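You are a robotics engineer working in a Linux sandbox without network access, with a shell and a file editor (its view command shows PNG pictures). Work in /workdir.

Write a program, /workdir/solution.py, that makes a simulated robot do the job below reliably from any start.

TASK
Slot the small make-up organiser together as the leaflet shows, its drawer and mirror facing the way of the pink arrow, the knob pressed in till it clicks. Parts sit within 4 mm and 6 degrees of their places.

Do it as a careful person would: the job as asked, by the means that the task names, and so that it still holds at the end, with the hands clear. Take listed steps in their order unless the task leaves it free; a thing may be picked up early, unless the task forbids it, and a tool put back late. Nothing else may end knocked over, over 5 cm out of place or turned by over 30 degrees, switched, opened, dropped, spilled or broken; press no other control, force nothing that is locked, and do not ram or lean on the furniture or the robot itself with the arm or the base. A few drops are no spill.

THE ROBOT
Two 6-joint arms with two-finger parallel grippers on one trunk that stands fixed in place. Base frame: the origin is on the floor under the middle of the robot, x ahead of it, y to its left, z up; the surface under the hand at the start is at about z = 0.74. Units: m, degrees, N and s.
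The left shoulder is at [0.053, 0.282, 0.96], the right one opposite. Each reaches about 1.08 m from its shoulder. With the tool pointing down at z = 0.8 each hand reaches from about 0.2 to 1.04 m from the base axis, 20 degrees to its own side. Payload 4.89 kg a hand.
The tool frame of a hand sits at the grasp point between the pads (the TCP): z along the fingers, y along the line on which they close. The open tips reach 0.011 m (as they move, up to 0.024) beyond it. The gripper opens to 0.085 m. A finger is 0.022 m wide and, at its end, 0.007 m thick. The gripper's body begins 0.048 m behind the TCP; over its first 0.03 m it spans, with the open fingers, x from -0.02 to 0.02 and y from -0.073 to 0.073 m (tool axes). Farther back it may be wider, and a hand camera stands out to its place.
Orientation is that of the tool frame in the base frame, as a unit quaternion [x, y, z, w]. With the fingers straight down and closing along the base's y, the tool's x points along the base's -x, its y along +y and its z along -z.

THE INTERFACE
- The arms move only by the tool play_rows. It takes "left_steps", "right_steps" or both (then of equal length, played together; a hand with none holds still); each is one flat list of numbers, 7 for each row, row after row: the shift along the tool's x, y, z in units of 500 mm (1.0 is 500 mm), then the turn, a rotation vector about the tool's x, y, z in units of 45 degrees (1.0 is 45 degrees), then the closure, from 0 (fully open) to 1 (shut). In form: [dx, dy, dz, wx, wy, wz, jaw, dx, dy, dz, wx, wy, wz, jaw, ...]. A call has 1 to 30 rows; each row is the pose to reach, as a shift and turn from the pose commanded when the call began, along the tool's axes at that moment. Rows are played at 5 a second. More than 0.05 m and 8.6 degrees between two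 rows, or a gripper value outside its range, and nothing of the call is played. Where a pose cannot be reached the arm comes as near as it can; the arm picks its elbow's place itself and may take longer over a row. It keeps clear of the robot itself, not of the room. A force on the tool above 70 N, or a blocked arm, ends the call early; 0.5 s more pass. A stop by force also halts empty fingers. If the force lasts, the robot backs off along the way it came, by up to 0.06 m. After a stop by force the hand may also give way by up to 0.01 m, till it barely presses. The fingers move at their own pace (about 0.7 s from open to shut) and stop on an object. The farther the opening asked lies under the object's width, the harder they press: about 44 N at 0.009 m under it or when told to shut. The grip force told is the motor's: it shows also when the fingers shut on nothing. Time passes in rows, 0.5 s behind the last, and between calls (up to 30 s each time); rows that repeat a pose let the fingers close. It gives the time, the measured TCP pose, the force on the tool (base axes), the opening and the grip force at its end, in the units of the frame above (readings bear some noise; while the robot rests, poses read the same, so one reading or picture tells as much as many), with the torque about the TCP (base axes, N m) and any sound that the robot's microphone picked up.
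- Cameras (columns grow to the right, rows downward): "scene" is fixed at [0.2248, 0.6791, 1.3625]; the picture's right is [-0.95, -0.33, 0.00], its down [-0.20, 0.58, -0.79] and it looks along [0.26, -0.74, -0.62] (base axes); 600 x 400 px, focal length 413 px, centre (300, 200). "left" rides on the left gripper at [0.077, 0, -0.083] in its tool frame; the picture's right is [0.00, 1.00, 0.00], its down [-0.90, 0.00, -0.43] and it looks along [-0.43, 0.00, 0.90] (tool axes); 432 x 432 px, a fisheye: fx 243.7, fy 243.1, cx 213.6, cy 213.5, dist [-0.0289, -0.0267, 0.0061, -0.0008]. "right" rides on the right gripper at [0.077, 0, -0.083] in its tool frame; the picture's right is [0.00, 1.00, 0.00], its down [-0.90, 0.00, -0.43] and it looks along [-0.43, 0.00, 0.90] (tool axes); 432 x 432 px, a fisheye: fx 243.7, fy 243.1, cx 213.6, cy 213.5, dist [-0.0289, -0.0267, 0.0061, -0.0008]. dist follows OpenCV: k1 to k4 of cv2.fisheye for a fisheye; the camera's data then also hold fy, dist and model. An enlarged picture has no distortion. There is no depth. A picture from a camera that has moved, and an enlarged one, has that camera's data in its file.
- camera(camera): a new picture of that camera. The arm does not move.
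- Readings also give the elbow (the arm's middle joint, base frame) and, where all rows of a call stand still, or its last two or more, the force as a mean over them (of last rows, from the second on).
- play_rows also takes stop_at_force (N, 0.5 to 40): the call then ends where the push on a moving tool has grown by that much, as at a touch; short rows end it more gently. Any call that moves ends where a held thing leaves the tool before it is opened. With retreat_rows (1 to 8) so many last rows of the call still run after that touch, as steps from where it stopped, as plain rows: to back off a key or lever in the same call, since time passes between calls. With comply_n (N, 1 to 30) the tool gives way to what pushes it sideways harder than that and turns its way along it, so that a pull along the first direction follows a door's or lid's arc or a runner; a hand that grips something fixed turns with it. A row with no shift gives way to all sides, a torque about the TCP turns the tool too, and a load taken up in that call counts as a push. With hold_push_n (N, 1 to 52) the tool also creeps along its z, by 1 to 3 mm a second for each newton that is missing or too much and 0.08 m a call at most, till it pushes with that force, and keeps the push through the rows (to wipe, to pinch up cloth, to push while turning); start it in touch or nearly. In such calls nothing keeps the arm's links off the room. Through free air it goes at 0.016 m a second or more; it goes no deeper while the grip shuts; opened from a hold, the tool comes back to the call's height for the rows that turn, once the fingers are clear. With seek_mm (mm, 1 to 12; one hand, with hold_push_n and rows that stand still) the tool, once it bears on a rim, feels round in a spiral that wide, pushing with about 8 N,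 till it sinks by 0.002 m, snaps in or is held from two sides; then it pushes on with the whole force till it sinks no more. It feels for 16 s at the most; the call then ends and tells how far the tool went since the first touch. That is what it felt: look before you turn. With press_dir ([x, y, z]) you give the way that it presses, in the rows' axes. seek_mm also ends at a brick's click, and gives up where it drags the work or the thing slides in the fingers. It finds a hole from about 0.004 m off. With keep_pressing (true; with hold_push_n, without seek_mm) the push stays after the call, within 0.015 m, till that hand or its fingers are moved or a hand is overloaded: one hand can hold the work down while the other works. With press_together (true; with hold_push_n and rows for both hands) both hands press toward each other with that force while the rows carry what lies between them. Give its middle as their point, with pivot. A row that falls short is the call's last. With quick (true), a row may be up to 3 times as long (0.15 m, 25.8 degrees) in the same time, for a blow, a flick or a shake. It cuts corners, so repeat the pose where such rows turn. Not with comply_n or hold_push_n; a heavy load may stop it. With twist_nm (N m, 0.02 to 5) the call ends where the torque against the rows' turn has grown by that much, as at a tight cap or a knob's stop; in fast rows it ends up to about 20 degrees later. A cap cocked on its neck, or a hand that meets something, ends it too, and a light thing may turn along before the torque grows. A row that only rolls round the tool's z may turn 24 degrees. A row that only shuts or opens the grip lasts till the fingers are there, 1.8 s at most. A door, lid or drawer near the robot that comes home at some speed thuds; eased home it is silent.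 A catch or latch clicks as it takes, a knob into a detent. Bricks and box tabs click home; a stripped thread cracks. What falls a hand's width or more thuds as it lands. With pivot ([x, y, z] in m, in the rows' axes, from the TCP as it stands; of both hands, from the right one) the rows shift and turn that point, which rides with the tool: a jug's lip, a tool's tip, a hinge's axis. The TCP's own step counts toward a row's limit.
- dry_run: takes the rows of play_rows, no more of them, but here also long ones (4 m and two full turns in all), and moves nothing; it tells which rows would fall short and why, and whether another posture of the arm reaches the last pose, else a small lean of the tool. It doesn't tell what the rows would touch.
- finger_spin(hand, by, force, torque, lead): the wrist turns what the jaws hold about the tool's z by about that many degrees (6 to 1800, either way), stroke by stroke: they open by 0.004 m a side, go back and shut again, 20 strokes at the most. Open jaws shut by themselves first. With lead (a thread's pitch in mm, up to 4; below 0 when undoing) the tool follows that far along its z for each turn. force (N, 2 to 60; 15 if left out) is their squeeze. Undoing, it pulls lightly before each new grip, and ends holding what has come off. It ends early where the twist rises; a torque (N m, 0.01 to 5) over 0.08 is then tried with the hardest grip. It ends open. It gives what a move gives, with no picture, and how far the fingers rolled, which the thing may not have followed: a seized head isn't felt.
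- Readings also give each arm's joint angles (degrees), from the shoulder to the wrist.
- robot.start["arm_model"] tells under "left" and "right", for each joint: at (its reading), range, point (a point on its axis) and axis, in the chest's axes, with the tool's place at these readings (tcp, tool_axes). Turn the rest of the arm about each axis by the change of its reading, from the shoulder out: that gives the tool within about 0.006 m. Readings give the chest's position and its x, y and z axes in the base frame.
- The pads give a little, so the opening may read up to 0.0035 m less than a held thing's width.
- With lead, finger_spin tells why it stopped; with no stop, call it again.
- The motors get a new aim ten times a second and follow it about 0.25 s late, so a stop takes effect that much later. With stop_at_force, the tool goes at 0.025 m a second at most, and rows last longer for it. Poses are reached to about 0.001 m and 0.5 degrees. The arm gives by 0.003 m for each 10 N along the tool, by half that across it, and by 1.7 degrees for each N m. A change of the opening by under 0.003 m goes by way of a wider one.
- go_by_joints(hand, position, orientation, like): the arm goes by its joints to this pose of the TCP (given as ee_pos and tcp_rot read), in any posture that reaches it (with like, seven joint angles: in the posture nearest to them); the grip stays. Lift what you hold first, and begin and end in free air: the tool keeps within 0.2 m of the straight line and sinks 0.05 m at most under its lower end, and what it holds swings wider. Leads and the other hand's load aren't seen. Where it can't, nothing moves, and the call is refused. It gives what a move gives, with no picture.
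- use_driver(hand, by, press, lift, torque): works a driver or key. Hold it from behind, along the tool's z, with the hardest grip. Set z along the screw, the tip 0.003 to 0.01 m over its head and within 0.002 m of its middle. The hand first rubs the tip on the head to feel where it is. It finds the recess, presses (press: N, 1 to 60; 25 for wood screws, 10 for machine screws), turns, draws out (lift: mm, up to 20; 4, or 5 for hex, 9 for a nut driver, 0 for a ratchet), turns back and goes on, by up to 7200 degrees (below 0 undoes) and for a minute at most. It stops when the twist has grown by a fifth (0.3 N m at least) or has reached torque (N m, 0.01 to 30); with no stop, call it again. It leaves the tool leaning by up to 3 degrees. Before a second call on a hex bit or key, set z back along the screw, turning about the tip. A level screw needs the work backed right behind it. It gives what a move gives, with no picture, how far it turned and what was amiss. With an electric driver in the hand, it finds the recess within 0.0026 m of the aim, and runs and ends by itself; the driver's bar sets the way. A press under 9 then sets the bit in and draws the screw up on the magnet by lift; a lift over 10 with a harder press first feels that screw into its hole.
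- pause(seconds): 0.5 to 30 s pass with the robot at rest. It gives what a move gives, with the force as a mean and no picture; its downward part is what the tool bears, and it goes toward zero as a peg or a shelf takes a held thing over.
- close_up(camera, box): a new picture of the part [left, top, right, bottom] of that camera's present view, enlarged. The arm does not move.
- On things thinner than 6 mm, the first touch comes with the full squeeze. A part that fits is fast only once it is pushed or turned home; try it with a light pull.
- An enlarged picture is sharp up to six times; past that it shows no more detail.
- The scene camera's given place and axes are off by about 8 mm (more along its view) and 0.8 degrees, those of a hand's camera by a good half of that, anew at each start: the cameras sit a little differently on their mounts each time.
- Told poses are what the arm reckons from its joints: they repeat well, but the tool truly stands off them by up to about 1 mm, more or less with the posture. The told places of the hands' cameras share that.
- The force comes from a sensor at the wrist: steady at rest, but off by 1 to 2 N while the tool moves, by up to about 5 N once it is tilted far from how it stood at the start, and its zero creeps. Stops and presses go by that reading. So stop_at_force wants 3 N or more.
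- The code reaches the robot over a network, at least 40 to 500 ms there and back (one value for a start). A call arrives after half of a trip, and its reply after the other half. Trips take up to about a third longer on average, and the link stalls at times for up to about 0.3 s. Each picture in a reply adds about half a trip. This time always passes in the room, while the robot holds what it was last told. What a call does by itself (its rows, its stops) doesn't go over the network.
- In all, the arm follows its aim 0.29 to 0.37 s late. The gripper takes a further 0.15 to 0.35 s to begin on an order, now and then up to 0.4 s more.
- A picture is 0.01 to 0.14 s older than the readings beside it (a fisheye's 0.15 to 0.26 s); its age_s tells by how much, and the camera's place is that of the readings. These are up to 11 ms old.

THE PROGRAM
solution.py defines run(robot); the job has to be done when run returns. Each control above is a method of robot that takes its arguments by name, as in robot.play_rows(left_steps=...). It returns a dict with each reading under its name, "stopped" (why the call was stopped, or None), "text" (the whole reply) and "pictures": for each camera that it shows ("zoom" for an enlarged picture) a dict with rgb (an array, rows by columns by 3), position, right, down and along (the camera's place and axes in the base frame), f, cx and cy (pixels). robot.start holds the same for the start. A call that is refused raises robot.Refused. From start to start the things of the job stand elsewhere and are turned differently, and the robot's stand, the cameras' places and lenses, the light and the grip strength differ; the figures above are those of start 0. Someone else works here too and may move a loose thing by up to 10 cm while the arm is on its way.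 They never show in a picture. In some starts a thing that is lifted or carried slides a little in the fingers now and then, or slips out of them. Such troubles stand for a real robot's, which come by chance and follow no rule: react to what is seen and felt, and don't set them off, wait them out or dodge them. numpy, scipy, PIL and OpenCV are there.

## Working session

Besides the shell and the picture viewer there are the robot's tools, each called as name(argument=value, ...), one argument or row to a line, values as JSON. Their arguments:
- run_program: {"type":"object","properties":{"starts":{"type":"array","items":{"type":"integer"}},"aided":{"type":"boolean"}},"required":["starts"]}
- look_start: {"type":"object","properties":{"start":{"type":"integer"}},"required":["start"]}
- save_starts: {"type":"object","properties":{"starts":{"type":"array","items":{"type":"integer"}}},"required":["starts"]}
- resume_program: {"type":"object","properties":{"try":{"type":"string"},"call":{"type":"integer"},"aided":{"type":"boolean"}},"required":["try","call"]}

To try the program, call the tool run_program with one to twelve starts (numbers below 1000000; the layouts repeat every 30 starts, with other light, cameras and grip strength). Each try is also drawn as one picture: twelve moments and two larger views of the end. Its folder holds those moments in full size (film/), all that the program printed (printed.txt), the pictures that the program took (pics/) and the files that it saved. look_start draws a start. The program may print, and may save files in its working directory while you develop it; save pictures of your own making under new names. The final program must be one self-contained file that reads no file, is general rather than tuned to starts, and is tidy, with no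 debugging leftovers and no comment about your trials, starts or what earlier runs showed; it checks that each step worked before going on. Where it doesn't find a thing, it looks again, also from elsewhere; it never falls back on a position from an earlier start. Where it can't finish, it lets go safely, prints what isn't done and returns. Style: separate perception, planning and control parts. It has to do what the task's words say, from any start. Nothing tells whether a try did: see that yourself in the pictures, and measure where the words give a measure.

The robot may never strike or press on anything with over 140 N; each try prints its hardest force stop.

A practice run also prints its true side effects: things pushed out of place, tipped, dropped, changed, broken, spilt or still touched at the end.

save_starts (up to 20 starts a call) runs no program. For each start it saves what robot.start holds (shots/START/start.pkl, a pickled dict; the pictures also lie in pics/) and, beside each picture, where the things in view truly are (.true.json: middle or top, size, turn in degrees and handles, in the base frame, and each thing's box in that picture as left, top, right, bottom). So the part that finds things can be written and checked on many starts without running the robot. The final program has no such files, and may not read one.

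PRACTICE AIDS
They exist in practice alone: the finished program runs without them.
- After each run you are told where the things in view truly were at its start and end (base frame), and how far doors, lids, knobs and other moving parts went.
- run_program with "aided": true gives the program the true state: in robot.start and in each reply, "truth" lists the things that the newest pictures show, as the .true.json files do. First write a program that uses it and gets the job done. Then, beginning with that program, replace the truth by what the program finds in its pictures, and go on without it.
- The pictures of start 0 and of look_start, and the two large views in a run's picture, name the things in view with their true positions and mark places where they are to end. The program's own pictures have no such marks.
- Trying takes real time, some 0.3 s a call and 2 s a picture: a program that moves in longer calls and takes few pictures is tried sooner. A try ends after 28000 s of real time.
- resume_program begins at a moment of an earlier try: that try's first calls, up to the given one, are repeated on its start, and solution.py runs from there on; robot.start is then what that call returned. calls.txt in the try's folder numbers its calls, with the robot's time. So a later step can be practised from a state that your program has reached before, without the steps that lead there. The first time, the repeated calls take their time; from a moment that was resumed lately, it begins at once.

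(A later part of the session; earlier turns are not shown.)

```bash
cd /workdir && cat src/40_control.py src/15_scene.py src/27_fallen.py
```

```text
# =============================================================================
# Control: one hand with its camera
# =============================================================================

MOST_ROWS = 30
TOUCH = 5
RUB = 1.3 * MM


class Trouble(Exception):
    """A step has not worked."""


class Hand:
    """Moves one arm, and keeps its commanded pose (aim) and its measured pose (tool)."""

    def __init__(self, robot, side, sign):
        self.robot, self.side, self.sign = robot, side, sign
        self.tool = Node(pose(), name=f"{side} hand")
        self._read(robot.start)
        self.aim, self.asked_opening = self.tool.local, WIDEST
        self.lens = robot.start["pictures"][side]
        self.mount = inverse(self.tool.local) @ camera_pose(self.lens)
        self.grey = self.load = self.grasp = None

    def _read(self, reply):
        axes = Rotation.from_quat(reply[f"{self.side}_tcp_rot"]).as_matrix()
        self.tool.local = pose(reply[f"{self.side}_ee_pos"], axes)
        self.opening = reply[f"{self.side}_opening"]
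        self.force = np.array(reply[f"{self.side}_force"])  #D
        self.moment = np.array(reply[f"{self.side}_moment"])
        self.tool.shape = gripper(round(min(self.opening, WIDEST), 3))
        self.reply = reply  #D

    def _rows(self, poses):
        rows, last = [], np.zeros(3)
        for each in poses:
            way, swing = np.split(twist_between(self.aim, each), 2)
            last = min(swing, swing - 360 * unit(swing), key=lambda option: np.linalg.norm(option - last))
            rows += [*way / 0.5, *last / 45, 1 - self.asked_opening / WIDEST]
        return {f"{self.side}_steps": [float(value) for value in rows]}

    def _poses(self, waypoints, step):
        return [each for start, end in zip([self.aim, *waypoints], waypoints)
                for each in row_poses(start, end, self.sign, step)]

    def reaches(self, *waypoints):
        legs = [row_poses(start, end, self.sign, 1.0) for start, end in zip([self.aim, *waypoints], waypoints)]
        try:
            reply = self.robot.dry_run(**self._rows([each for leg in legs for each in leg[::-10][::-1]]))
        except self.robot.Refused:
            return False
        if "fall short" in reply["text"]: print("   dry", [fmt(w @ DOWN) for w in waypoints if w[2, 3] < .9], reply["text"][:150])  #D
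        return "fall short" not in reply["text"]

    def move(self, *waypoints, step=ROW_SHIFT, opening=None, rest=1, **options):
        """Go through the waypoints; False if a touch that was asked for ended the move."""
        if opening is not None:
            self.asked_opening = min(opening, WIDEST)
        poses = self._poses(waypoints or [self.aim], step)
        poses += poses[-1:] * rest
        self.heard = ""  #D
        return all(self._play(poses[first:first + MOST_ROWS], options) for first in range(0, len(poses), MOST_ROWS))

    def _play(self, poses, options):
        reply = self.robot.play_rows(**self._rows(poses), **options)
        self._read(reply)
        self.heard += reply["text"]  #D
        touched = "as was asked" in (reply["stopped"] or "")
        failed = not touched and (reply["stopped"] or "out of reach" in reply["text"])
        if touched:
            self.aim = nearest_along([self.aim, *poses], self.tool.local)
        elif failed or "hold_push_n" in options:
            self.aim = self.tool.local
        elif options or gap(self.aim, poses[-1])[0] < 2 * MM:
            self.aim = poses[-1]
        else:
            self.aim = poses[-1] @ motion(0.5 * twist_between(poses[-1], self.tool.local))
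        if self.has_dropped():
            raise Trouble(f"the {self.load.name} has slipped out of the fingers")
        if failed:
            raise Trouble(f"the {self.side} arm did not get where it was sent")
        return not touched

    def feel(self, *waypoints, step=5 * MM):
        """Go gently; False if the hand or its load touches something on the way."""
        return self.move(*waypoints, step=step, stop_at_force=TOUCH)

    def rub(self):
        """Circle a little while bearing down lightly, so that a part on a rim finds its slot."""
        angles = np.linspace(0, 4 * np.pi, 17)
        circle = [shift(RUB * np.cos(angle), RUB * np.sin(angle)) @ self.aim for angle in angles]
        self.move(*circle, self.aim, hold_push_n=TOUCH, press_dir=(-self.aim[2, :3]).tolist())
        print("rub", [l for l in self.reply["text"].splitlines() if ":" not in l[:22] or "heard" in l or "stopped" in l], self.force)  #D

    def lift_off(self):
        """Lift the load off a rim; gives the level direction in which the rim lies from the fingers."""
        bearing = self.moment
        self.move(shift(z=5 * MM) @ self.aim, rest=2)
        print("lift off", bearing - self.moment)  #D
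        return unit(np.cross(Z, bearing - self.moment))

    def press(self, way, force):
        """Push along a direction, feeling round for a hole; True if something snaps in."""
        reply = self.robot.play_rows(**self._rows([self.aim] * 5), hold_push_n=force, seek_mm=4,
                                     press_dir=(way @ self.aim[:3, :3]).tolist())
        self._read(reply)
        self.aim = self.tool.local
        print("press", [l for l in reply["text"].splitlines() if ":" not in l[:22] or "heard" in l or "stopped" in l], self.force)  #D
        return "snap" in reply["text"]

    def grip(self, opening):
        self.move(opening=opening, rest=2)

    def grips(self, width):
        return abs(self.opening - width) < min(0.3 * width, 5 * MM)

    def hold(self, part, grasp):
        self.load, self.grasp = part, grasp
        part.parent, part.local = self.tool, inverse(grasp.tool)

    def has_dropped(self):
        return self.load and self.asked_opening == 0 and self.opening < 0.6 * self.grasp.width

    def picture(self):
        return View(self.robot.camera(camera=self.side)["pictures"][self.side], Node(self.tool.local @ self.mount))

    def close_up(self, points, border=6):
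        """An enlarged picture of the part of the camera's view that holds the points."""
        camera = Node(self.tool.local @ self.mount)
        limit = len(self.lens["rgb"])
        pixels = np.clip(project(self.lens, apply(inverse(camera.world), points)), 0, limit)
        size = np.clip(np.ptp(pixels, axis=0).max() + 2 * border, limit / 7, 0.85 * limit)
        corner = np.clip((pixels.min(0) + pixels.max(0) - size) / 2, 0, limit - size)
        reply = self.robot.close_up(camera=self.side, box=np.r_[corner, corner + size].round(1).tolist())
        return View(reply["pictures"]["zoom"], camera)


class Rig:
    """Both hands, and their ways over the things on the table."""

    def __init__(self, robot, scene):
        self.scene = scene
        self.left, self.right = self.hands = Hand(robot, "left", 1), Hand(robot, "right", -1)

    def other(self, hand):
        return self.right if hand is self.left else self.left

    def holding(self, part):
        return next((hand for hand in self.hands if hand.load is part), None)

    def nearest_first(self, frame):
        return self.hands if frame[1, 3] > self.scene.floor.world[1, 3] / 2 else self.hands[::-1]

    def crossing(self, hand, target):
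        """The two poses between which a hand passes over everything on its way to a target."""
        outline = [apply(inverse(hand.tool.world), thing.corners()) for thing in self.scene.group(hand.tool)]
        ceiling = self.scene.ceiling(self.left.tool, self.right.tool)
        return route(hand.aim, target, hand.sign, np.vstack([gripper(0).filling(0.01), *outline]), ceiling)

    def rise(self, hand):
        above = self.crossing(hand, hand.aim)[0]
        if gap(hand.aim, above)[0] > MM:
            hand.move(above, step=0.02, rest=0)

    def cross_over(self, hand, target):
        up, over = self.crossing(hand, target)
        if hand.load is None and hand.asked_opening < WIDEST:
            self.rise(hand)
        hand.move(up, over, opening=None if hand.load else WIDEST)

    def travel(self, hand, target):
        self.cross_over(hand, target)
        if gap(hand.aim, target)[0] > 2 * MM and not hand.feel(target):
            raise Trouble(f"the {hand.side} hand met something on its way down")

    def can_visit(self, hand, *targets):
        """Whether a hand could come down on each of these poses in turn."""
        stops = [(self.crossing(hand, target)[1], target) for target in targets]
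        return hand.reaches(*[each for above, target in stops for each in (above, target, above)][:-1])

    def go_to_any(self, hand, targets):
        """Take a hand to the first of some poses that it reaches; False if there is none."""
        for target in targets:
            if np.less(gap(hand.aim, target), (0.02, 3)).all():
                return True
            if self.can_visit(hand, target):
                self.travel(hand, target)
                return True
        return False

    def lift_clear(self, hand):
        """Raise a hand from wherever it stopped, towards the middle of its reach if it cannot go straight up."""
        above = self.crossing(hand, hand.aim)[0]
        inward = unit((0.5, 0.25 * hand.sign) - above[:2, 3])
        if gap(hand.aim, above)[0] > MM:
            targets = (shift(*distance * inward) @ above for distance in (0, 0.03, 0.07))
            hand.move(next(filter(hand.reaches, targets), above), step=0.02, rest=0)

    def park(self, hand):
        """Take a hand well out of the other one's way."""
        self.go_to_any(hand, [tool_pose((0.45, aside * hand.sign, 1.12), 0) for aside in (0.5, 0.4)])

    def stand_by(self, hand):
        """Take a hand to its post beside the work, from where it watches the floor."""
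        middle = apply(self.scene.floor.world, 0.05 * Z)
        self.go_to_any(hand, [viewpoint(hand.mount, middle, 0.52, -yaw * hand.sign, 27, 27) for yaw in (125, 105, 85)])


DOWN, LYING = turn(Y, 180), turn(Y, 90)
PAD_HALF_WIDTH = 11 * MM
HOVER = 25 * MM

Grasp = collections.namedtuple("Grasp", "tool width flaw")


def from_above(x, y, z, width=PANEL, flips=(0, 180), leans=(0, -12, 12, -24, 24)):
    """Tool poses, in a part's frame, that hold it across y with the finger tips at a point (mm)."""
    return [Grasp(shift(x * MM, y * MM, z * MM) @ DOWN @ turn(Z, flip) @ turn(Y, lean)
                  @ shift(z=-finger_reach(width * MM) - PAD_HALF_WIDTH * np.tan(np.radians(abs(lean)))),
                  width * MM, abs(lean) / 10)
            for lean in leans for flip in flips]


def place(x, y, z=0, angle=0):
    return shift(x * MM, y * MM, z * MM) @ turn(Z, angle)


def beside_knob(ahead, width):
    """Tool poses from above, in the frame of a knob that lies level, with the pads so far (mm) along its axis."""
    return [grasp._replace(tool=inverse(LYING) @ grasp.tool)
            for grasp in from_above(ahead, 0, -6, width, flips=(180,), leans=(-12, 0))]


DRAWER_PUSHES = beside_knob(21, 0)
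DRAWER_SHUT = place(0, -5)
KNOB_SEAT = place(0, -71.5, HOLE_Z, -90) @ LYING


class Part(Node):
    """A part, its goal on the floor, and the height (mm) over the goal at which it meets other parts."""

    def __init__(self, name, shape, colour, grasps, goal, entry):
        super().__init__(shift(z=TABLE_Z), None, shape, colour, name)
        self.grasps, self.goal, self.entry = grasps, goal, entry * MM
        self.fallen = None


class Scene:
    """All things of the job, where they are believed to be."""

    def __init__(self):
        sides = (("first", 1), ("second", -1))
        tall = [Part(f"{which} tall wall", TALL_WALL, "white", from_above(MAST_Y, 0, 108),
                     place(side * TALL_X, 0, angle=90), 8) for which, side in sides]
        low = [Part(f"{which} low side", LOW_SIDE, "white", from_above(-15, 0, 42),
                    place(side * LOW_X, 0, angle=90), 8) for which, side in sides]
        dividers = [Part(f"{which} divider", DIVIDER, "lilac", from_above(0, 0, 59),
                         place(-side * POCKET_X, 0), 86) for which, side in sides]
        fronts = [Part(f"{which} pocket front", POCKET_FRONT, "pink", from_above(0, 0, 27),
                       place(-side * POCKET_X, FRONT_Y), 64) for which, side in sides]
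        self.back = Part("back", BACK, "pink", from_above(0, 0, 68), place(0, BACK_Y), 78)
        self.drawer = Part("drawer", DRAWER, "white", from_above(0, -57, 16), place(0, -7), 140)
        self.knob = Part("knob", KNOB, "gold", beside_knob(4, KNOB_WIDTH), self.drawer.goal @ KNOB_SEAT, 5)
        self.cover = Part("cover", COVER, "lilac", from_above(0, -8.5, 7, KNOB_WIDTH), place(0, -5.5, 46), 105)
        self.mirror = Part("mirror", MIRROR, "white", from_above(0, 0, 36), place(0, MAST_Y, 91.3), 49)
        self.walls = [*tall, *low]
        self.parts = [*self.walls, *dividers, *fronts, self.back, self.drawer, self.knob, self.cover, self.mirror]

        self.floor = Node(shift(z=TABLE_Z + FLOOR_THICKNESS), None, FLOOR, "white", "floor")
        self.holder = Node(shift(z=TABLE_Z), None, HOLDER, "wood", "knob holder")
        self.leaflet = Node(shift(z=TABLE_Z), None, LEAFLET)
        self.drawer_front = Node(place(0, -57), self.drawer, DRAWER_FRONT, "pink", "drawer front")
        handle = Node(place(0, -8.5, 16.6), self.cover, KNOB, "gold", "handle")
        self.things = [self.floor, self.holder, self.drawer_front, handle, *self.parts]
        self.racks = [self._rack("wide rack", (136, 160, 28), 40, [*low, *tall]),
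                      self._rack("narrow rack", (84, 192, 28), 38, [self.mirror, *fronts[::-1], *dividers[::-1]]),
                      self._rack("long rack", (180, 40, 23), 0, [self.back])]
        self.unseen = set(self.things)

    def _rack(self, name, size, pitch, panels):
        grooves = (np.arange(len(panels)) - (len(panels) - 1) / 2) * pitch
        stand = Node(shift(z=TABLE_Z), None, rack(*size, grooves), "wood", name)
        for part, groove in zip(panels, grooves):
            part.parent, part.local = stand, shift(0, groove * MM, 6 * MM - part.shape.low[2])
        self.things.append(stand)
        return stand

    def group(self, root):
        """The things that ride on a node."""
        return [thing for thing in self.things if thing.rides_on(root)]

    def others(self, *roots):
        """The things that have been found and ride on none of these nodes."""
        return [thing for thing in self.things
                if thing not in self.unseen and not any(thing.rides_on(root) for root in roots)]

    def loose_walls(self):
        """The walls that stand on the floor while the back does not tie them yet."""
        return [wall for wall in self.walls if wall.parent is self.floor and self.back.parent is not self.floor]

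    def seat(self, part):
        """Note that a part is in its place. The back draws the walls upright."""
        for each in [part, *self.walls] if part is self.back else [part]:
            each.parent, each.local = self.floor, each.goal

    def cloud(self, *roots):
        """Points on the leaflet and on all things but these."""
        return np.vstack([thing.points() for thing in self.others(*roots)] + [self.leaflet.points(0.008)])

    def ceiling(self, *roots):
        """A height that is clear of all things but these."""
        return HOVER + max(thing.corners()[:, 2].max() for thing in self.things
                           if not any(thing.rides_on(root) for root in roots))

    def mark_fallen(self, part):
        """Note the pose straight under a part as the likeliest one for it."""
        part.attach(None)
        part.local = part.fallen = shift(z=TABLE_Z + 6 * MM - part.corners()[:, 2].min()) @ part.local
        self.unseen.update(self.group(part))

    def corners(self, root):
        return np.vstack([thing.corners() for thing in self.group(root)])


# =============================================================================
# Perception: finding a part that has fallen, however it lies
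# =============================================================================

def all_attitudes(count):
    """Rotation matrices spread evenly over all that there are."""
    steps = np.arange(count) + 0.5
    first = np.sqrt(steps / count) * np.exp(2j * np.pi * steps / np.sqrt(2))
    second = np.sqrt(1 - steps / count) * np.exp(2j * np.pi * steps / 1.533751168755204)
    return Rotation.from_quat(np.c_[first.real, first.imag, second.real, second.imag]).as_matrix()


def all_directions(count):
    """Directions spread evenly over the upper half of a sphere."""
    heights, angles = (np.arange(count) + 0.5) / count, np.arange(count) * np.pi * (3 - np.sqrt(5))
    return np.c_[np.sqrt(1 - heights ** 2)[:, None] * np.c_[np.cos(angles), np.sin(angles)], heights]


def edge_volume(views, known, grid, size, ways):
    """For each direction, how clearly (0 to 3) the views show an unknown edge along it at each point."""
    volume, sightings = np.zeros((len(ways), len(grid)), np.float32), 0
    for view in views:
        pixels, inside = view.pixels(grid), view.unhidden(grid, known)
        sightings += inside
        columns, rows = pixels[inside].round().astype(int).T
        layers = view.edge_layers(0.6 * size * view.scale(grid.mean(0)), known)
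        layers -= 0.5 * cv2.blur(np.median(layers, axis=0), (25, 25))
        slopes = np.dstack([view.pixels(grid[inside] + axis * MM) - pixels[inside] for axis in (X, Y, Z)])
        for layer, way in zip(volume, ways):
            layer[inside] += layers[sectors((slopes @ way)[:, ::-1] * (1, -1)), rows, columns]
    return np.digitize(volume / (0.7 * np.maximum(sightings, 2) + 0.3 * len(views)), (0.25, 0.42, 0.58)).astype(np.uint8)


def likely_poses(views, part, items, known, spot):
    """Poses about a spot, in any attitude, that put many of a part's edges on unknown edges; best first."""
    edges = np.vstack([item.shape.edges[:, :2] + [(inverse(part.world) @ item.world)[:3, 3], (0, 0, 0)]
                       for item in items])
    points, directions = edges[np.linspace(0, len(edges) - 1, 84).astype(int)].transpose(1, 0, 2)
    size, ways = 3 * MM + np.ptp(points, axis=0).max() / 50, all_directions(48)
    counts = (np.array([0.21, 0.42, 0.42]) / size).astype(int)
    grid = np.indices(counts).reshape(3, -1).T[:, ::-1] * size + (spot[0] - 0.21, spot[1] - 0.21, TABLE_Z)
    volume, finds = edge_volume(views, known, grid, size, ways), []
    for axes in all_attitudes(16000):
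        cells = np.round(points @ axes.T / size).astype(int)
        offsets = (cells - cells.min(0)) @ (1, counts[2], counts[1] * counts[2])
        votes = np.zeros(max(0, len(grid) - offsets.max()), np.uint8)
        for way, offset in zip(np.abs(directions @ axes.T @ ways.T).argmax(1), offsets):
            votes += volume[way, offset:offset + len(votes)]
        if len(votes):
            finds.append((int(votes.max()), pose(grid[votes.argmax()] - cells.min(0) * size, axes)))
    return distinct(finds, 30)


def colour_match(views, maps, items, known):
    """The least share of any item's visible surface, other than glass, that shows its colour."""
    shares = []
    for item in items:
        points = item.shape.filling(8 * MM)[::3]
        if item.shape is MIRROR:
            points = points[np.linalg.norm((points[:, ::2] / MM - GLASS[:2]) / GLASS[2:], axis=1) > 1]
        points = apply(item.world, points)
        values = np.concatenate([sample(layers[item.colour], view.pixels(points)[None])[0]
                                 [view.unhidden(points, [*items, *known])] for view, layers in zip(views, maps)])
        shares.append((values.sum() + 5) / (len(values) + 10))
    return min(shares)


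def fit_fallen(views, grey, scene, part, spot):
    """Put a part where some views of a spot show it; False if they do not."""
    items, known = scene.group(part), [*scene.others(part), scene.leaflet]
    maps = [colour_maps(view.image, grey) for view in views]
    middle = pose((part.shape.low + part.shape.high) / 2)
    flips = [middle @ turn(axis, 180) @ inverse(middle) for axis in (0 * X, X, Y, Z)]

    def settle(start, thorough=True):
        part.local, reaches = start, (7, 4, 2.5)
        if thorough:
            sweep(views, items, part, slack(6, 6, 6), known)
            reaches = (4, 2.5, 1.5, 1.5)
        fit = Fit(views, items, {part: slack(5, 5, 5, 6, 6, 6)}, known, reaches)
        colour = colour_match(views, maps, items, known)
        return fit.evidence(0.35 - 0.2 * colour), part.local, fit.agreement() > 0.42 and colour > 0.2

    def best(trials):
        return max(trials, key=lambda trial: trial[0])

    obvious = [part.fallen, scene.floor.world @ part.goal]
    starts = likely_poses(views, part, [item for item in items if item.shape is not KNOB], known, spot)
    rough = distinct([settle(start, False)[:2] for start in obvious + [start for _, start in starts]], 3)
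    found = best([settle(start @ flip) for _, start in rough for flip in flips] + [settle(start) for start in obvious])
    history = [round(found[0])]  #D
    for jolt in np.random.default_rng(0).normal(size=(20, 6)) * slack(3, 3, 3, 4, 4, 4):
        found = best([found, settle(found[1] @ middle @ motion(jolt) @ inverse(middle))])
        history += [round(found[0])] * (round(found[0]) > history[-1] + 10)  #D
    evidence, part.local, plausible = found
    print("fallen", history, plausible, round(Fit(views, items, {part: slack()}, known, (1.5,)).agreement(), 2), round(colour_match(views, maps, items, known), 2), fmt(part.world))  #D
    return plausible and evidence > 20 * len(views)
```

```bash
cd /workdir && cat src/20_vision.py
```

```text
# =============================================================================
# Perception: fitting shapes to the edges in pictures
# =============================================================================

CAMERA_CASE = 0.045
FAINTEST_EDGE = 0.012


def slack(x=0.0, y=0.0, z=0.0, about_x=0.0, about_y=0.0, about_z=0.0):
    """How far a node may be off, in mm and degrees along its own axes."""
    return np.array([x * MM, y * MM, z * MM, about_x, about_y, about_z])


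def camera_pose(picture):
    axes = np.c_[picture["right"], picture["down"], picture["along"]]
    return pose(picture["position"], Rotation.from_matrix(axes).as_matrix())


def project(lens, points):
    """Pixels of points given in the camera's frame."""
    flat = points[..., :2]
    if lens.get("model") == "fisheye":
        radius = np.linalg.norm(flat, axis=-1, keepdims=True) + 1e-12
        angle = np.arctan2(radius, points[..., 2:])
        flat = flat / radius * angle * np.polyval([*lens["dist"][::-1], 1], np.minimum(angle, 1.3) ** 2)
    else:
        flat = flat / np.maximum(points[..., 2:], 1e-3)
    return flat * (lens["f"], lens.get("fy", lens["f"])) + (lens["cx"] - 0.5, lens["cy"] - 0.5)


def sample(image, pixels, interpolation=cv2.INTER_LINEAR):
    """Image values at an array of pixels with at least two leading axes."""
    grid = pixels.reshape(len(pixels), -1, 2).astype(np.float32)
    values = cv2.remap(image, grid, None, interpolation, borderMode=cv2.BORDER_REPLICATE)
    return values.reshape(pixels.shape[:-1] + image.shape[2:])


def sectors(normals):
    """To which of eight directions each normal is nearest."""
    return np.round(np.arctan2(normals[..., 1], normals[..., 0]) / np.pi * 8).astype(int) % 8


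class View:
    """A picture together with the node of the camera that took it."""

    def __init__(self, picture, camera):
        self.lens, self.camera = picture, camera
        self.image = cv2.GaussianBlur(picture["rgb"].astype(np.float32), (0, 0), 0.8)

    def pixels(self, points):
        return project(self.lens, apply(inverse(self.camera.world), points))

    def contains(self, pixels, border=4):
        return ((pixels > border) & (pixels < np.array(self.image.shape[1::-1]) - 1 - border)).all(-1)

    def unhidden(self, points, screens):
        """Which points lie in the picture with none of the screens before them."""
        eye = self.camera.world[:3, 3]
        seen = self.contains(self.pixels(points))
        starts, ends = points + unit(eye - points) * 0.6 * MM, eye - unit(eye - points) * CAMERA_CASE
        for screen in screens:
            back = inverse(screen.world)
            seen[seen] = ~screen.shape.blocks(apply(back, starts[seen]), apply(back, ends[seen]))
        return seen

    def visible_edges(self, item, screens):
        """Edge samples of an item, in its own frame, that this view shows."""
        frame = item.world
        points, directions = item.shape.contour(apply(inverse(frame), self.camera.world[:3, 3]))
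        seen = self.unhidden(apply(frame, points), {item, *screens})
        return points[seen], directions[seen]

    def edge_normals(self, frame, points, directions):
        """Pixels of edge samples, and the directions across the edges there."""
        pixels = self.pixels(apply(frame, points))
        along = unit(self.pixels(apply(frame, points + directions * 0.1 * MM)) - pixels)
        return pixels, along[:, ::-1] * (1, -1)

    def edge_layers(self, radius, known=()):
        """For eight directions, how clear an edge across it lies near each pixel, save those of known things."""
        slopes = np.stack([cv2.Sobel(self.image, -1, *order, scale=1 / 8) for order in ((1, 0), (0, 1))], -1)
        level = np.linalg.norm(self.image, axis=2) + 30
        contrast = np.array([np.linalg.norm(slopes @ way.astype(np.float32), axis=2) / level
                             for way in ellipse(0, 0, 1, 1, 16)[:8]])
        contrast = np.maximum(contrast - np.roll(contrast, 4, 0) - FAINTEST_EDGE / 2, 0)
        for thing in known:
            pixels, normals = self.edge_normals(thing.world, *self.visible_edges(thing, known))
            for pixel, sector in zip(pixels.round().astype(int).tolist(), sectors(normals)):
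                for near in (-1, 0, 1):
                    cv2.circle(contrast[(sector + near) % 8], pixel, 4, 0, -1)
        window = np.ones((2 * int(radius) + 1,) * 2, np.uint8)
        return np.array([cv2.dilate(layer / (layer + 0.03), window) for layer in contrast])

    def scale(self, point):
        """Pixels per metre at a point."""
        return self.lens["f"] / np.linalg.norm(point - self.camera.world[:3, 3])

    def contrast_across(self, pixels, normals, offsets):
        """Relative change of colour per pixel, at offsets along the normals."""
        steps = np.r_[offsets[0] - 0.5, offsets, offsets[-1] + 0.5]
        line = pixels[:, None] + steps[:, None] * normals[:, None]
        along = (normals[:, ::-1] * (1, -1))[:, None]
        profile = sum(sample(self.image, line + k * along, cv2.INTER_CUBIC) for k in (-1.6, 0, 1.6)) / 3
        change = np.linalg.norm(profile[:, 2:] - profile[:, :-2], axis=2)
        return change / (np.linalg.norm(profile, axis=2).mean(1, keepdims=True) + 30)

    def nearest_edges(self, pixels, normals, reach):
        """Offset along each normal to the most likely edge, and its contrast."""
        offsets = np.arange(-np.ceil(reach) - 0.5, np.ceil(reach) + 0.6, 0.5)
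        contrast = self.contrast_across(pixels, normals, offsets)
        before, here, after = contrast[:, :-2], contrast[:, 1:-1], contrast[:, 2:]
        peaks = np.where((here >= before) & (here > after), here, 0)
        merit = peaks / (peaks + 0.06) * np.exp(-(offsets[1:-1] / reach) ** 2)
        best = np.arange(len(pixels)), merit.argmax(1)
        fraction = 0.5 * (after[best] - before[best]) / (2 * here[best] - before[best] - after[best] + 1e-9)
        return offsets[1:-1][best[1]] + 0.5 * np.clip(fraction, -1, 1), peaks[best]


class Fit:
    """Moves the free nodes until the items' edges lie on those in the views.

    free maps nodes to their slack; screens are the nodes that may hide edges;
    reaches are the search distances (mm) of the successive rounds.
    """

    def __init__(self, views, items, free, screens=(), reaches=(3, 2, 1.2, 0.8)):
        self.views, self.items, self.screens = views, items, [*items, *screens]
        self.nodes = list(free)
        self.scale = np.concatenate([free[node] for node in self.nodes])
        self.origins = [node.local for node in self.nodes]
        self.state = np.zeros(len(self.scale))
        self.information = np.eye(len(self.scale))
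        for reach in reaches:
            self.matches = [match for view in views for item in items
                            for match in self._match(view, item, reach * MM)]
            for _ in range(4):
                self._improve()

    def _match(self, view, item, reach):
        points, directions = view.visible_edges(item, self.screens)
        if len(points):
            pixels, normals = view.edge_normals(item.world, points, directions)
            distance = np.linalg.norm(apply(item.world, points) - view.camera.world[:3, 3], axis=1)
            reach = np.clip(reach * view.lens["f"] / np.median(distance), 2, 40)
            offsets, contrast = view.nearest_edges(pixels, normals, reach)
            trust = np.where(contrast > FAINTEST_EDGE, contrast / (contrast + 0.03), 0)
            yield view, item, points, pixels + offsets[:, None] * normals, normals, trust, reach

    def _improve(self):
        self.information, pull = np.eye(len(self.scale)), -self.state
        for view, item, points, targets, normals, trust, reach in self.matches:
            placed = apply(item.world, points)
            pixels = view.pixels(placed)
            misses = ((targets - pixels) * normals).sum(1)
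            slope = np.stack([((view.pixels(placed + axis * 1e-5) - pixels) * normals).sum(1) / 1e-5
                              for axis in (X, Y, Z)], 1)
            columns = []
            for node in self.nodes:
                frame = node.world
                sign = int(item.rides_on(node)) - int(view.camera.rides_on(node))
                lever = np.radians(np.cross(placed - frame[:3, 3], slope))
                columns += [sign * slope @ frame[:3, :3], sign * lever @ frame[:3, :3]]
            jacobian = np.hstack(columns) * self.scale
            weights = 0.5 * trust / (1 + (misses / max(0.7, 0.25 * reach)) ** 2)
            self.information = self.information + jacobian.T @ (jacobian * weights[:, None])
            pull = pull + jacobian.T @ (weights * misses)
        self.state = self.state + np.linalg.solve(self.information, pull)
        for node, origin, twist in zip(self.nodes, self.origins, (self.state * self.scale).reshape(-1, 6)):
            node.local = origin @ motion(twist)

    def undo(self):
        for node, origin in zip(self.nodes, self.origins):
            node.local = origin

    def _hits(self, view):
        """For each visible edge sample, the clearness of the picture's edge on it, and its normal."""
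        hits = [np.zeros((0, 3))]
        for its_view, item, points, targets, normals, trust, reach in self.matches:
            if view in (None, its_view):
                misses = ((targets - its_view.pixels(apply(item.world, points))) * normals).sum(1)
                hits.append(np.c_[trust * (np.abs(misses) < max(1.0, 0.5 * reach)), normals])
        return np.vstack(hits)

    def clearness(self):
        hits = self._hits(None)
        return float(hits[:, 0].sum() / max(len(hits), 12))

    def evidence(self, doubt):
        """The summed clearness of all edge samples, less a toll on each."""
        return float((self._hits(None)[:, 0] - doubt).sum())

    def agreement(self, view=None):
        """Share of the edge samples that lie on edges, in the direction in which it is lowest."""
        hits = self._hits(view)
        weights = (hits[:, 1:] @ ellipse(0, 0, 1, 1).T) ** 2
        return float(((hits[:, 0] > 0) @ weights / np.maximum(weights.sum(0), 3)).min())


def edge_scores(view, items, frame, twists, screens, step):
    """How well the items' edges would lie on a view's edges after each of many motions of a frame."""
    samples = [(inverse(frame) @ item.world, *view.visible_edges(item, [*items, *screens])) for item in items]
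    points = np.vstack([apply(local, its_points) for local, its_points, _ in samples])
    directions = np.vstack([its_directions @ local[:3, :3].T for local, _, its_directions in samples])
    if len(points) < 12:
        return np.zeros(len(twists))
    chosen = np.linspace(0, len(points) - 1, min(len(points), 240)).astype(int)
    points, (_, normals) = points[chosen], view.edge_normals(frame, points[chosen], directions[chosen])
    to_camera = inverse(view.camera.world) @ frame
    layers = view.edge_layers(0.6 * step * view.scale(apply(frame, points.mean(0))))
    scores = []
    for chunk in np.array_split(twists, len(twists) // 2000 + 1):
        axes = to_camera[:3, :3] @ Rotation.from_rotvec(chunk[:, 3:], degrees=True).as_matrix()
        pixels = project(view.lens, points @ axes.transpose(0, 2, 1) + apply(to_camera, chunk[:, None, :3]))
        cells = np.clip(pixels + 0.5, 0, len(view.image) - 1).astype(int)
        scores.append(layers[sectors(normals), cells[..., 1], cells[..., 0]].mean(1))
    return np.concatenate(scores)


def sweep(views, items, node, room, screens, step=2 * MM, refine=True):
    """Try a grid of poses within a node's slack, and keep the one that puts most edges on edges."""
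    radius = np.mean([np.linalg.norm(item.corners() - node.world[:3, 3], axis=1) for item in items])
    steps = np.repeat([step, np.degrees(step / radius)], 3)
    twists = np.array(list(itertools.product(*[np.arange(-(r // s), r // s + 1) * s for r, s in zip(room, steps)])))
    scores = np.mean([edge_scores(view, items, node.world, twists, screens, step) for view in views], axis=0)
    remoteness = np.linalg.norm(twists / np.maximum(room, 1e-9), axis=1)
    best = motion(twists[np.argmax(scores - 0.02 * remoteness)])
    node.local = node.local @ (inverse(best) if node is views[0].camera else best)
    if refine:
        sweep(views, items, node, 1.4 * steps * (room > 0), screens, step / 3, False)


def best_fit(views, items, free, screens, *searches, reach=1.5):
    """Fit from where the free nodes are and from where each of some searches puts them; keep the best."""
    origins, trials = {node: node.local for node in free}, []
    for prepare in (None, *searches):
        for node, origin in origins.items():
            node.local = origin
        if prepare:
            prepare()
        fit = Fit(views, items, free, screens, np.geomspace(reach if prepare else 3, 0.9, 4))
        trials.append((sum(map(fit.agreement, views)), fit, {node: node.local for node in free}))
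    _, fit, places = max(trials, key=lambda trial: trial[0])
    for node, local in places.items():
        node.local = local
    return fit


def fit_on_table(view, items, root, screens, room, depth_doubt=0):
    """Slide and turn a group over the table, by up to room (mm), and tell how well it then fits a view."""
    stand, camera = Node(pose(root.world[:3, 3])), view.camera.local
    root.attach(stand)
    search = functools.partial(sweep, [view], items, stand, slack(room, room, about_z=0.6 * room), screens,
                               (2 + depth_doubt / 3) * MM)
    free = {stand: slack(4, 4, about_z=2), view.camera: slack(z=depth_doubt)}
    agreement = best_fit([view], items, free, screens, search, reach=1.5 + depth_doubt).agreement()
    root.attach(None)
    view.camera.local = camera
    return agreement


def lean_walls(views, walls, screens):
    """Let each of some walls stand upright or lean in its slots, as the views show it."""
    twists = np.outer((0, -WALL_LEAN, WALL_LEAN), slack(about_x=1))
    for wall in walls:
        wall.local = wall.goal
        scores = sum(edge_scores(view, [wall], wall.world, twists, screens, 1.5 * MM) for view in views)
        wall.local = wall.goal @ motion(twists[np.argmax(scores + (0.05, 0, 0))])


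def fit_over_floor(own, side, detail, scene, hold, screens):
    """Fit the organiser and a held part to the holding hand's view and two views from the side.

    Tells how well the organiser fits.
    """
    floor = scene.floor
    built, held = scene.group(floor), scene.group(hold)
    by_round_handle = scene.cover in held
    floor.local = shift(*floor.world[:2, 3], TABLE_Z + FLOOR_THICKNESS) @ turn(Z, heading(floor.world))
    free = {floor: slack(3, 3, 0.5, 0.05, 0.05, 1), side.camera: slack(1.5, 1.5, 1.5, 0.2, 0.2, 0.2),
            **{wall: slack(about_x=0.1) for wall in scene.loose_walls()}}

    def walls_tipped():
        Fit([own, side], [floor], free, screens)
        lean_walls([own, side], scene.loose_walls(), screens)

    def floor_pushed():
        sweep([side], built, floor, slack(21, 21, about_z=8), screens, refine=False)
        sweep([own], built, floor, slack(5, 5, about_z=2.5), screens)
        sweep([side], built, side.camera, slack(5, 5), screens)

    def both():
        floor_pushed()
        walls_tipped()

    def part_slid():
        if by_round_handle:
            sweep([own, detail], held, hold, slack(6, 0, 6, 0, 15, 25), screens)
        else:
            sweep([detail], held, hold, slack(15, 0, 25, about_y=20), screens)

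    fit = best_fit([own, side], built, free, screens, floor_pushed, *(walls_tipped, both) * bool(scene.loose_walls()))
    agreement = (fit.agreement(own) + fit.agreement(side)) / 2
    first, camera = [round(fit.agreement(v), 2) for v in fit.views], side.camera.local  #D
    free = {hold: slack(3, 0.4, 3, 0.15, 3, 3 if by_round_handle else 0.15), side.camera: slack(0.5, 0.5)}
    fit = (  #D
    best_fit([own, detail], held, free, screens, part_slid)
    )  #D
    print("   fits", first, [round(fit.agreement(v), 2) for v in fit.views], tw(camera, side.camera.local)[:2])  #D
    return agreement
```

```bash
cd /workdir && cat src/30_plan.py src/32_regrasp.py
```

```text
# =============================================================================
# Planning: tool poses, viewpoints, grasps and routes
# =============================================================================

ARM_BASE = np.array([0.06, 0.42])
HAND_LENGTH, WRIST_LINKS, WRIST_OFFSET, WRIST_RADIUS = 0.242, (0.1, 0.14), 0.134, 0.065
WIDEST = 0.085
ROLL_LIMIT = 165
STEEPEST_LEAN = 55
PLAY, STAND_OFF = 12 * MM, 0.11
ROW_SHIFT, ROW_TURN = 0.045, 8.3
COVER_HEIGHTS = np.array([0, 15, 40, 55, 75]) * MM
COVER_SHIFTS = np.array([0, 0, 0, 1.5, 1.5]) * MM
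COVER_SLANTS = 0, 12, 12, 15, 21


def tool_pose(position, yaw, tilt=(0.0, 0.0, 0.0)):
    """The tool turned by yaw about the vertical, then tilted by a level rotation vector."""
    return motion(np.r_[position, tilt]) @ turn(Z, yaw) @ DOWN


def wrist_axes(tool, sign):
    """The point where an arm's last two axes meet, and the directions of its fourth and fifth axes."""
    centre = apply(tool, -HAND_LENGTH * Z)
    away = centre[:2] - ARM_BASE * (1, sign)
    bearing = np.arctan2(away[1], away[0]) + sign * np.arcsin(min(1, WRIST_OFFSET / np.linalg.norm(away)))
    fourth = np.array([-np.sin(bearing), np.cos(bearing), 0])
    return centre, sign * fourth, unit(np.cross(fourth, tool[:3, 2]))


def wrist_points(tool, sign):
    """Points along the middle of the links between the gripper and the forearm."""
    centre, fourth, fifth = wrist_axes(tool, sign)
    joints = np.cumsum([centre, WRIST_LINKS[0] * fifth, WRIST_LINKS[1] * fourth], axis=0)
    return np.linspace([apply(tool, -0.13 * Z), *joints[:-1]], joints, 5).reshape(-1, 3)


def wrist_angles(tool, sign):
    """Tilt, yaw and wrist roll of a tool pose; the yaw runs on through all that the wrist can roll."""
    axis = np.cross(-Z, tool[:3, 2])
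    tilt = unit(axis) * np.degrees(np.arctan2(np.linalg.norm(axis), -tool[2, 2]))
    fifth = wrist_axes(tool, sign)[2] @ tool[:3, :3]
    roll = np.degrees(np.arctan2(fifth[1], fifth[0]))
    return tilt, roll + wrapped(heading(motion(np.r_[0, 0, 0, -tilt]) @ tool @ DOWN) - roll), roll


def row_poses(start, end, sign, step):
    """Evenly spaced tool poses from start to end, with a gentle last step."""
    (tilt, yaw, _), (last_tilt, last_yaw, _) = wrist_angles(start, sign), wrist_angles(end, sign)
    way = end[:3, 3] - start[:3, 3]
    swing = np.linalg.norm(last_tilt - tilt) + abs(last_yaw - yaw)
    count = int(np.ceil(max(np.linalg.norm(way) / step, swing / ROW_TURN, 1e-9)))
    shares = list(np.arange(1, count + 1) / count)
    if np.linalg.norm(way) / count > 0.01 or swing / count > 2:
        shares.insert(-1, 1 - 0.25 / count)
    return [tool_pose(start[:3, 3] + share * way, yaw + share * (last_yaw - yaw), tilt + share * (last_tilt - tilt))
            for share in shares]


def nearest_along(poses, tool):
    """The pose, on the way through some poses, that lies nearest to the tool."""
    between = [start @ motion(share * twist_between(start, end))
               for start, end in zip(poses, poses[1:]) for share in np.linspace(0, 1, 20)]
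    return min(between, key=lambda each: np.linalg.norm((each - tool)[:3, 3]))


def viewpoint(mount, target, distance, yaw, lean=0.0, slant=15.0):
    """The tool pose from which the camera sees a target at some slant from the fingers' direction.

    lean tilts the tool so that the camera looks more nearly level.
    """
    frame = turn(Z, yaw) @ DOWN @ turn(Y, -lean)
    seen_at = mount[:3, 3] + distance * apply(turn(Y, -slant), Z)
    return pose(target - apply(frame, seen_at)) @ frame


def route(start, end, sign, outline, ceiling):
    """The ends of the crossing on which an outline (tool frame) stays over a height."""
    hang = max(tool[2, 3] - apply(tool, outline)[:, 2].min() for tool in [start, *row_poses(start, end, sign, 1.0)])
    return [shift(z=max(0.0, ceiling + hang - tool[2, 3])) @ tool for tool in (start, end)]


def clearance(tool, width, obstacles):
    """The widest of a few margins (mm) by which the hand clears the points while it shuts on a width; 0 if none."""
    local = apply(inverse(tool), obstacles)
    local = local[(np.abs(local[:, 1]) < 0.1) & (local[:, 2] < 0.03) & (np.abs(local[:, 0]) < 0.12)]
    widest = 0
    for margin in (1, 4, 8):
        for opening in (min(width + PLAY, WIDEST) + 3 * MM, width):
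            hand = gripper(round(opening, 3), margin)
            if (apply(tool, hand.filling(0.01))[:, 2].min() < TABLE_Z
                    or any(slab.contains(local).any() for slab in hand.slabs)):
                return widest
        widest = margin
    return widest


def nearness(points, others):
    return KDTree(points).query(others)[0].min()


def awkwardness(tools, width, sign, obstacles):
    """A cost for some tool poses that grows with wrist roll and with nearness to things."""
    roll, room = max(abs(wrist_angles(tool, sign)[2]) for tool in tools), 8
    for tool in tools:
        room = min(room, clearance(tool, width, obstacles)) if roll < ROLL_LIMIT else 0
        if not room or nearness(wrist_points(tool, sign), obstacles[::23]) < WRIST_RADIUS:
            return np.inf
    return roll / ROLL_LIMIT + 8 / room


def arms_apart(tool, other_tool, sign):
    """The room between the wrists of a hand and the other one."""
    return nearness(wrist_points(tool, sign), wrist_points(other_tool, -sign)) - 2 * WRIST_RADIUS


def ranked(options, cost):
    """The options of finite cost, cheapest first."""
    costs = [cost(option) for option in options]
    return [options[k] for k in np.argsort(costs, kind="stable") if np.isfinite(costs[k])]


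def backed_off(tool, distance):
    """A tool pose drawn back as steeply as it can be while the pads stay in their planes."""
    return pose(distance * unit(Z - tool[2, 1] * tool[:3, 1])) @ tool


def way_in(scene, part, height, sign):
    """A part's pose at a height over its goal. The cover goes in at a slant, one edge after the other."""
    goal = scene.floor.world @ part.goal
    if part is not scene.cover:
        return goal @ shift(z=height)
    slant, ahead = (np.interp(height, COVER_HEIGHTS, values) for values in (COVER_SLANTS, COVER_SHIFTS))
    return goal @ shift(0, -ahead, height) @ turn(Y, np.copysign(slant, goal[:2, 0] @ (1, sign)))


def ranked_grasps(scene, part, grasps, frames, sign):
    """Those of some grasps with which a hand could hold a part in each of some poses."""
    obstacles = scene.cloud(part)
    return ranked(grasps, lambda grasp: grasp.flaw + awkwardness(
        [frame @ grasp.tool for frame in frames], grasp.width, sign, obstacles))


def ranked_steadyings(scene, pressing, sign):
    """Grasps on the built-in back that leave room for the other hand, which presses the knob in."""
    back, obstacles = scene.back, scene.cloud(scene.back, scene.knob)

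    def cost(grasp):
        tool = scene.floor.world @ back.goal @ grasp.tool
        room = arms_apart(tool, pressing, sign)
        return awkwardness([tool], grasp.width, sign, obstacles) - 20 * room if room > 0 else np.inf

    return ranked(back.grasps, cost)


def laying_lean(grasp):
    """The lean of the tool that brings a held knob's axis nearest to level, and the slope that remains."""
    leans = np.arange(0, STEEPEST_LEAN + 1, 5)
    slopes = np.degrees(np.arcsin([min(1, abs((DOWN @ turn(Y, lean) @ inverse(grasp.tool))[2, 2])) for lean in leans]))
    return leans[slopes.argmin()], slopes.min()


def ranked_tipping_grasps(scene, sign):
    """The grasps on the knob's head with which it could be laid on its side."""
    knob, width, obstacles = scene.knob.world, KNOB_WIDTH * MM, scene.cloud(scene.knob)
    grasps = []
    for yaw, lean in itertools.product(heading(knob) + np.arange(0, 360, 22.5), (0, -12, -20, -30)):
        tips = pose(knob[:3, 3]) @ turn(Z, yaw) @ DOWN @ turn(Y, lean) @ shift(3 * MM, 0, 5 * MM)
        rise = max(0.0, TABLE_Z + MM - apply(tips, PAD_HALF_WIDTH * X)[2])
        if rise < 4.5 * MM:
            grasps.append(Grasp(inverse(knob) @ shift(z=rise) @ tips @ shift(z=-finger_reach(width)), width, 0))

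    def cost(grasp):
        askew, slope = abs(grasp.tool[2, 1]), laying_lean(grasp)[1]
        shallowness = (inverse(grasp.tool)[2, 3] - finger_reach(width)) / MM
        return (20 * max(0.0, askew - 0.15) + (slope / 20) ** 2 + shallowness / 3
                + awkwardness([knob @ grasp.tool], width, sign, obstacles))

    return ranked(grasps, cost)


def free_spots(scene, part):
    """A few points of bare table among the things, roomiest first."""
    things = np.vstack([thing.points() for thing in scene.others(part)])[::5, :2]
    spots = table_grid(things.min(0), things.max(0))[::3, ::3].reshape(-1, 3)
    rim = ConvexHull(things).equations
    room = np.min([KDTree(things).query(spots[:, :2])[0],
                   KDTree(scene.floor.points()[:, :2]).query(spots[:, :2])[0] - 0.015,
                   0.02 - (spots[:, :2] @ rim[:, :2].T + rim[:, 2]).max(1)], axis=0)
    while room.max() > 0.025:
        spot = spots[room.argmax()]
        yield spot
        room[np.linalg.norm(spots - spot, axis=1) < 0.05] = 0


def retaking(scene, knob):
    """The tool pose that would take the knob from above, once it has settled from this pose."""
    axis = unit(knob[:3, 2] * (1, 1, 0))
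    return axis_frame((*knob[:2, 3], TABLE_Z + KNOB_WIDTH / 2 * MM), axis) @ scene.knob.grasps[0].tool


def ranked_layings(scene, grasp, spot, sign):
    """Tool poses that lay a held knob on its side at a spot, where it can then be taken from above."""
    obstacles, lean, tools = scene.cloud(scene.knob), laying_lean(grasp)[0], []
    outline = np.vstack([gripper(grasp.width).filling(0.01), apply(inverse(grasp.tool), KNOB.filling(MM))])
    for yaw in range(0, 360, 20):
        tool = turn(Z, yaw) @ DOWN @ turn(Y, lean)
        knob = tool @ inverse(grasp.tool)
        tools.append(pose(spot - (*knob[:2, 3], apply(tool, outline)[:, 2].min() - MM)) @ tool)

    def cost(tool):
        later = retaking(scene, tool @ inverse(grasp.tool))
        return awkwardness([tool, later], grasp.width, sign, obstacles) + 2 * max(0.0, tool[0, 2])

    return ranked(tools, cost)


def knob_viewpoints(scene, mount, sign):
    """Tool poses all round the knob, those first from which nothing hides it."""
    knob = scene.knob

    def cost(tool):
        points = knob.points(8 * MM) + 5 * MM * Z
        eyes, hidden = np.tile((tool @ mount)[:3, 3], (len(points), 1)), False
        for thing in scene.others(knob):
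            hidden |= thing.shape.blocks(apply(inverse(thing.world), points), apply(inverse(thing.world), eyes))
        return 10 * np.mean(hidden) + (wrist_angles(tool, sign)[2] / 150) ** 6 - tool[0, 3]

    return ranked([viewpoint(mount, knob.world[:3, 3], 0.34, yaw, 0, 32) for yaw in range(0, 360, 30)], cost)


# =============================================================================
# Planning: picking a fallen part up, and passing it from hand to hand
# =============================================================================

def grasp_at(points, x, depth):
    """The grasp across y, on a body's points, with the pads at x and so deep in; None if it would not hold."""
    strip = points[np.abs(points[:, 0] - x) < PAD_HALF_WIDTH + 1.5 * MM]
    tip = strip[:, 2].min() + depth
    between = strip[strip[:, 2] < tip + 2 * MM]
    low, width = between[:, 1].min(), np.ptp(between[:, 1])
    patches = [between[np.abs(between[:, 1] - face) < 0.6 * MM, ::2] for face in (low, low + width)]
    start, end = np.maximum(*[patch.min(0) for patch in patches]), np.minimum(*[patch.max(0) for patch in patches])
    short, long = np.sort(end - start) / MM
    if width > WIDEST - 5.5 * MM or long < 9 or short < (3 if width > 2 * PANEL * MM else 11):
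        return None
    flaw = np.linalg.norm((start + end) / 2 - points.mean(0)[::2]) / 0.04 + 30 / long + 4 * MM / depth + 10 * width
    return Grasp(shift(x, low + width / 2, tip - finger_reach(width)), width, flaw)


@functools.lru_cache(None)
def all_grasps(scene, part):
    """A part's usual grasps, and grasps across each of its axes from all round it."""
    cloud = apply(inverse(part.world), np.vstack([item.points(1.5 * MM) for item in scene.group(part)]))
    grasps = list(part.grasps)
    for across, angle in itertools.product((pose(), turn(Z, 90), turn(X, 90)), range(0, 360, 30)):
        frame = across @ turn(Y, angle)
        points = apply(inverse(frame), cloud)
        for x, depth in itertools.product(np.arange(points[:, 0].min(), points[:, 0].max(), 8 * MM), (4, 12, 24)):
            grasp = grasp_at(points, x, depth * MM)
            if grasp:
                grasps += [grasp._replace(tool=frame @ grasp.tool @ turn(Z, flip)) for flip in (0, 180)]
    return sorted(grasps, key=lambda grasp: grasp.flaw)


def ranked_placing_grasps(scene, part, grasps, sign):
    """Those of some grasps with which a hand could set a part in its place from above."""
    upright = [grasp for grasp in grasps
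               if grasp.tool[2, 2] < -0.8 and abs(grasp.tool[1, 1]) > 0.9 and grasp.width < part.grasps[0].width + MM]
    return ranked_grasps(scene, part, upright, [scene.floor.world @ part.goal], sign)


def ranked_pickings(scene, part, tried):
    """The (side, grasp) pairs by which a fallen part can be picked up, those that need least passing on first."""
    obstacles, grasps = scene.cloud(part), all_grasps(scene, part)
    placing = {(sign, id(grasp)) for sign in (1, -1) for grasp in ranked_placing_grasps(scene, part, grasps, sign)}

    def cost(option):
        sign, grasp = option
        tool = part.world @ grasp.tool
        lean = np.linalg.norm(wrist_angles(tool, sign)[0])
        if lean > STEEPEST_LEAN + 15:
            return np.inf
        passes = 0 if (sign, id(grasp)) in placing else 1 if abs(grasp.tool[2, 2]) < 0.2 else 1.5
        repeats = sum(np.less(gap(tool, each), (0.03, 25)).all() for each in tried)
        total = 5 * (passes + repeats) + grasp.flaw + (lean / 40) ** 3 - sign * tool[1, 3] + awkwardness(
            [backed_off(tool, distance) for distance in (0, 0.02, 0.05)], grasp.width, sign, obstacles)
        return total if total < np.inf and clearance(backed_off(tool, STAND_OFF), WIDEST, obstacles) else np.inf

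    return ranked(list(itertools.product((1, -1), grasps)), cost)


def room_between(held, grasp):
    """The clearance (mm) between two hands on one part."""
    aloft = shift(z=TABLE_Z + 1)
    giver = apply(aloft @ held.tool, gripper(round(held.width + PLAY / 2, 3)).filling(6 * MM))
    return clearance(aloft @ grasp.tool, grasp.width, giver)


def handovers(scene, part, held, sign):
    """Grasps for the other hand that bring a held part nearer to being placed, each with the part's pose for it."""
    grasps, spot = all_grasps(scene, part), shift(0.47, scene.floor.world[1, 3] / 2, 1.03)
    sideways = [grasp for grasp in grasps if abs(grasp.tool[2, 2]) < 0.2]
    for grasp in ranked_placing_grasps(scene, part, grasps, -sign) + sideways:
        giving, taking = held.tool[:3, 2], grasp.tool[:3, 2]
        if not -0.55 < giving @ taking < 0.3 or room_between(held, grasp) < 8:
            continue
        up, left = -unit(giving + taking), sign * unit(taking - giving)
        centred = inverse(pose((held.tool + grasp.tool)[:3, 3] / 2, np.c_[np.cross(left, up), left, up]))
        for frame in (spot @ turn(Z, yaw) @ centred for yaw in (0, -25, 25)):
            if all(abs(wrist_angles(frame @ each.tool, side)[2]) < ROLL_LIMIT
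                   for each, side in ((held, sign), (grasp, -sign))):
                sag = scene.ceiling(part) - apply(frame, part.shape.corners)[:, 2].min()
                yield grasp, shift(z=max(0.0, sag)) @ frame
```

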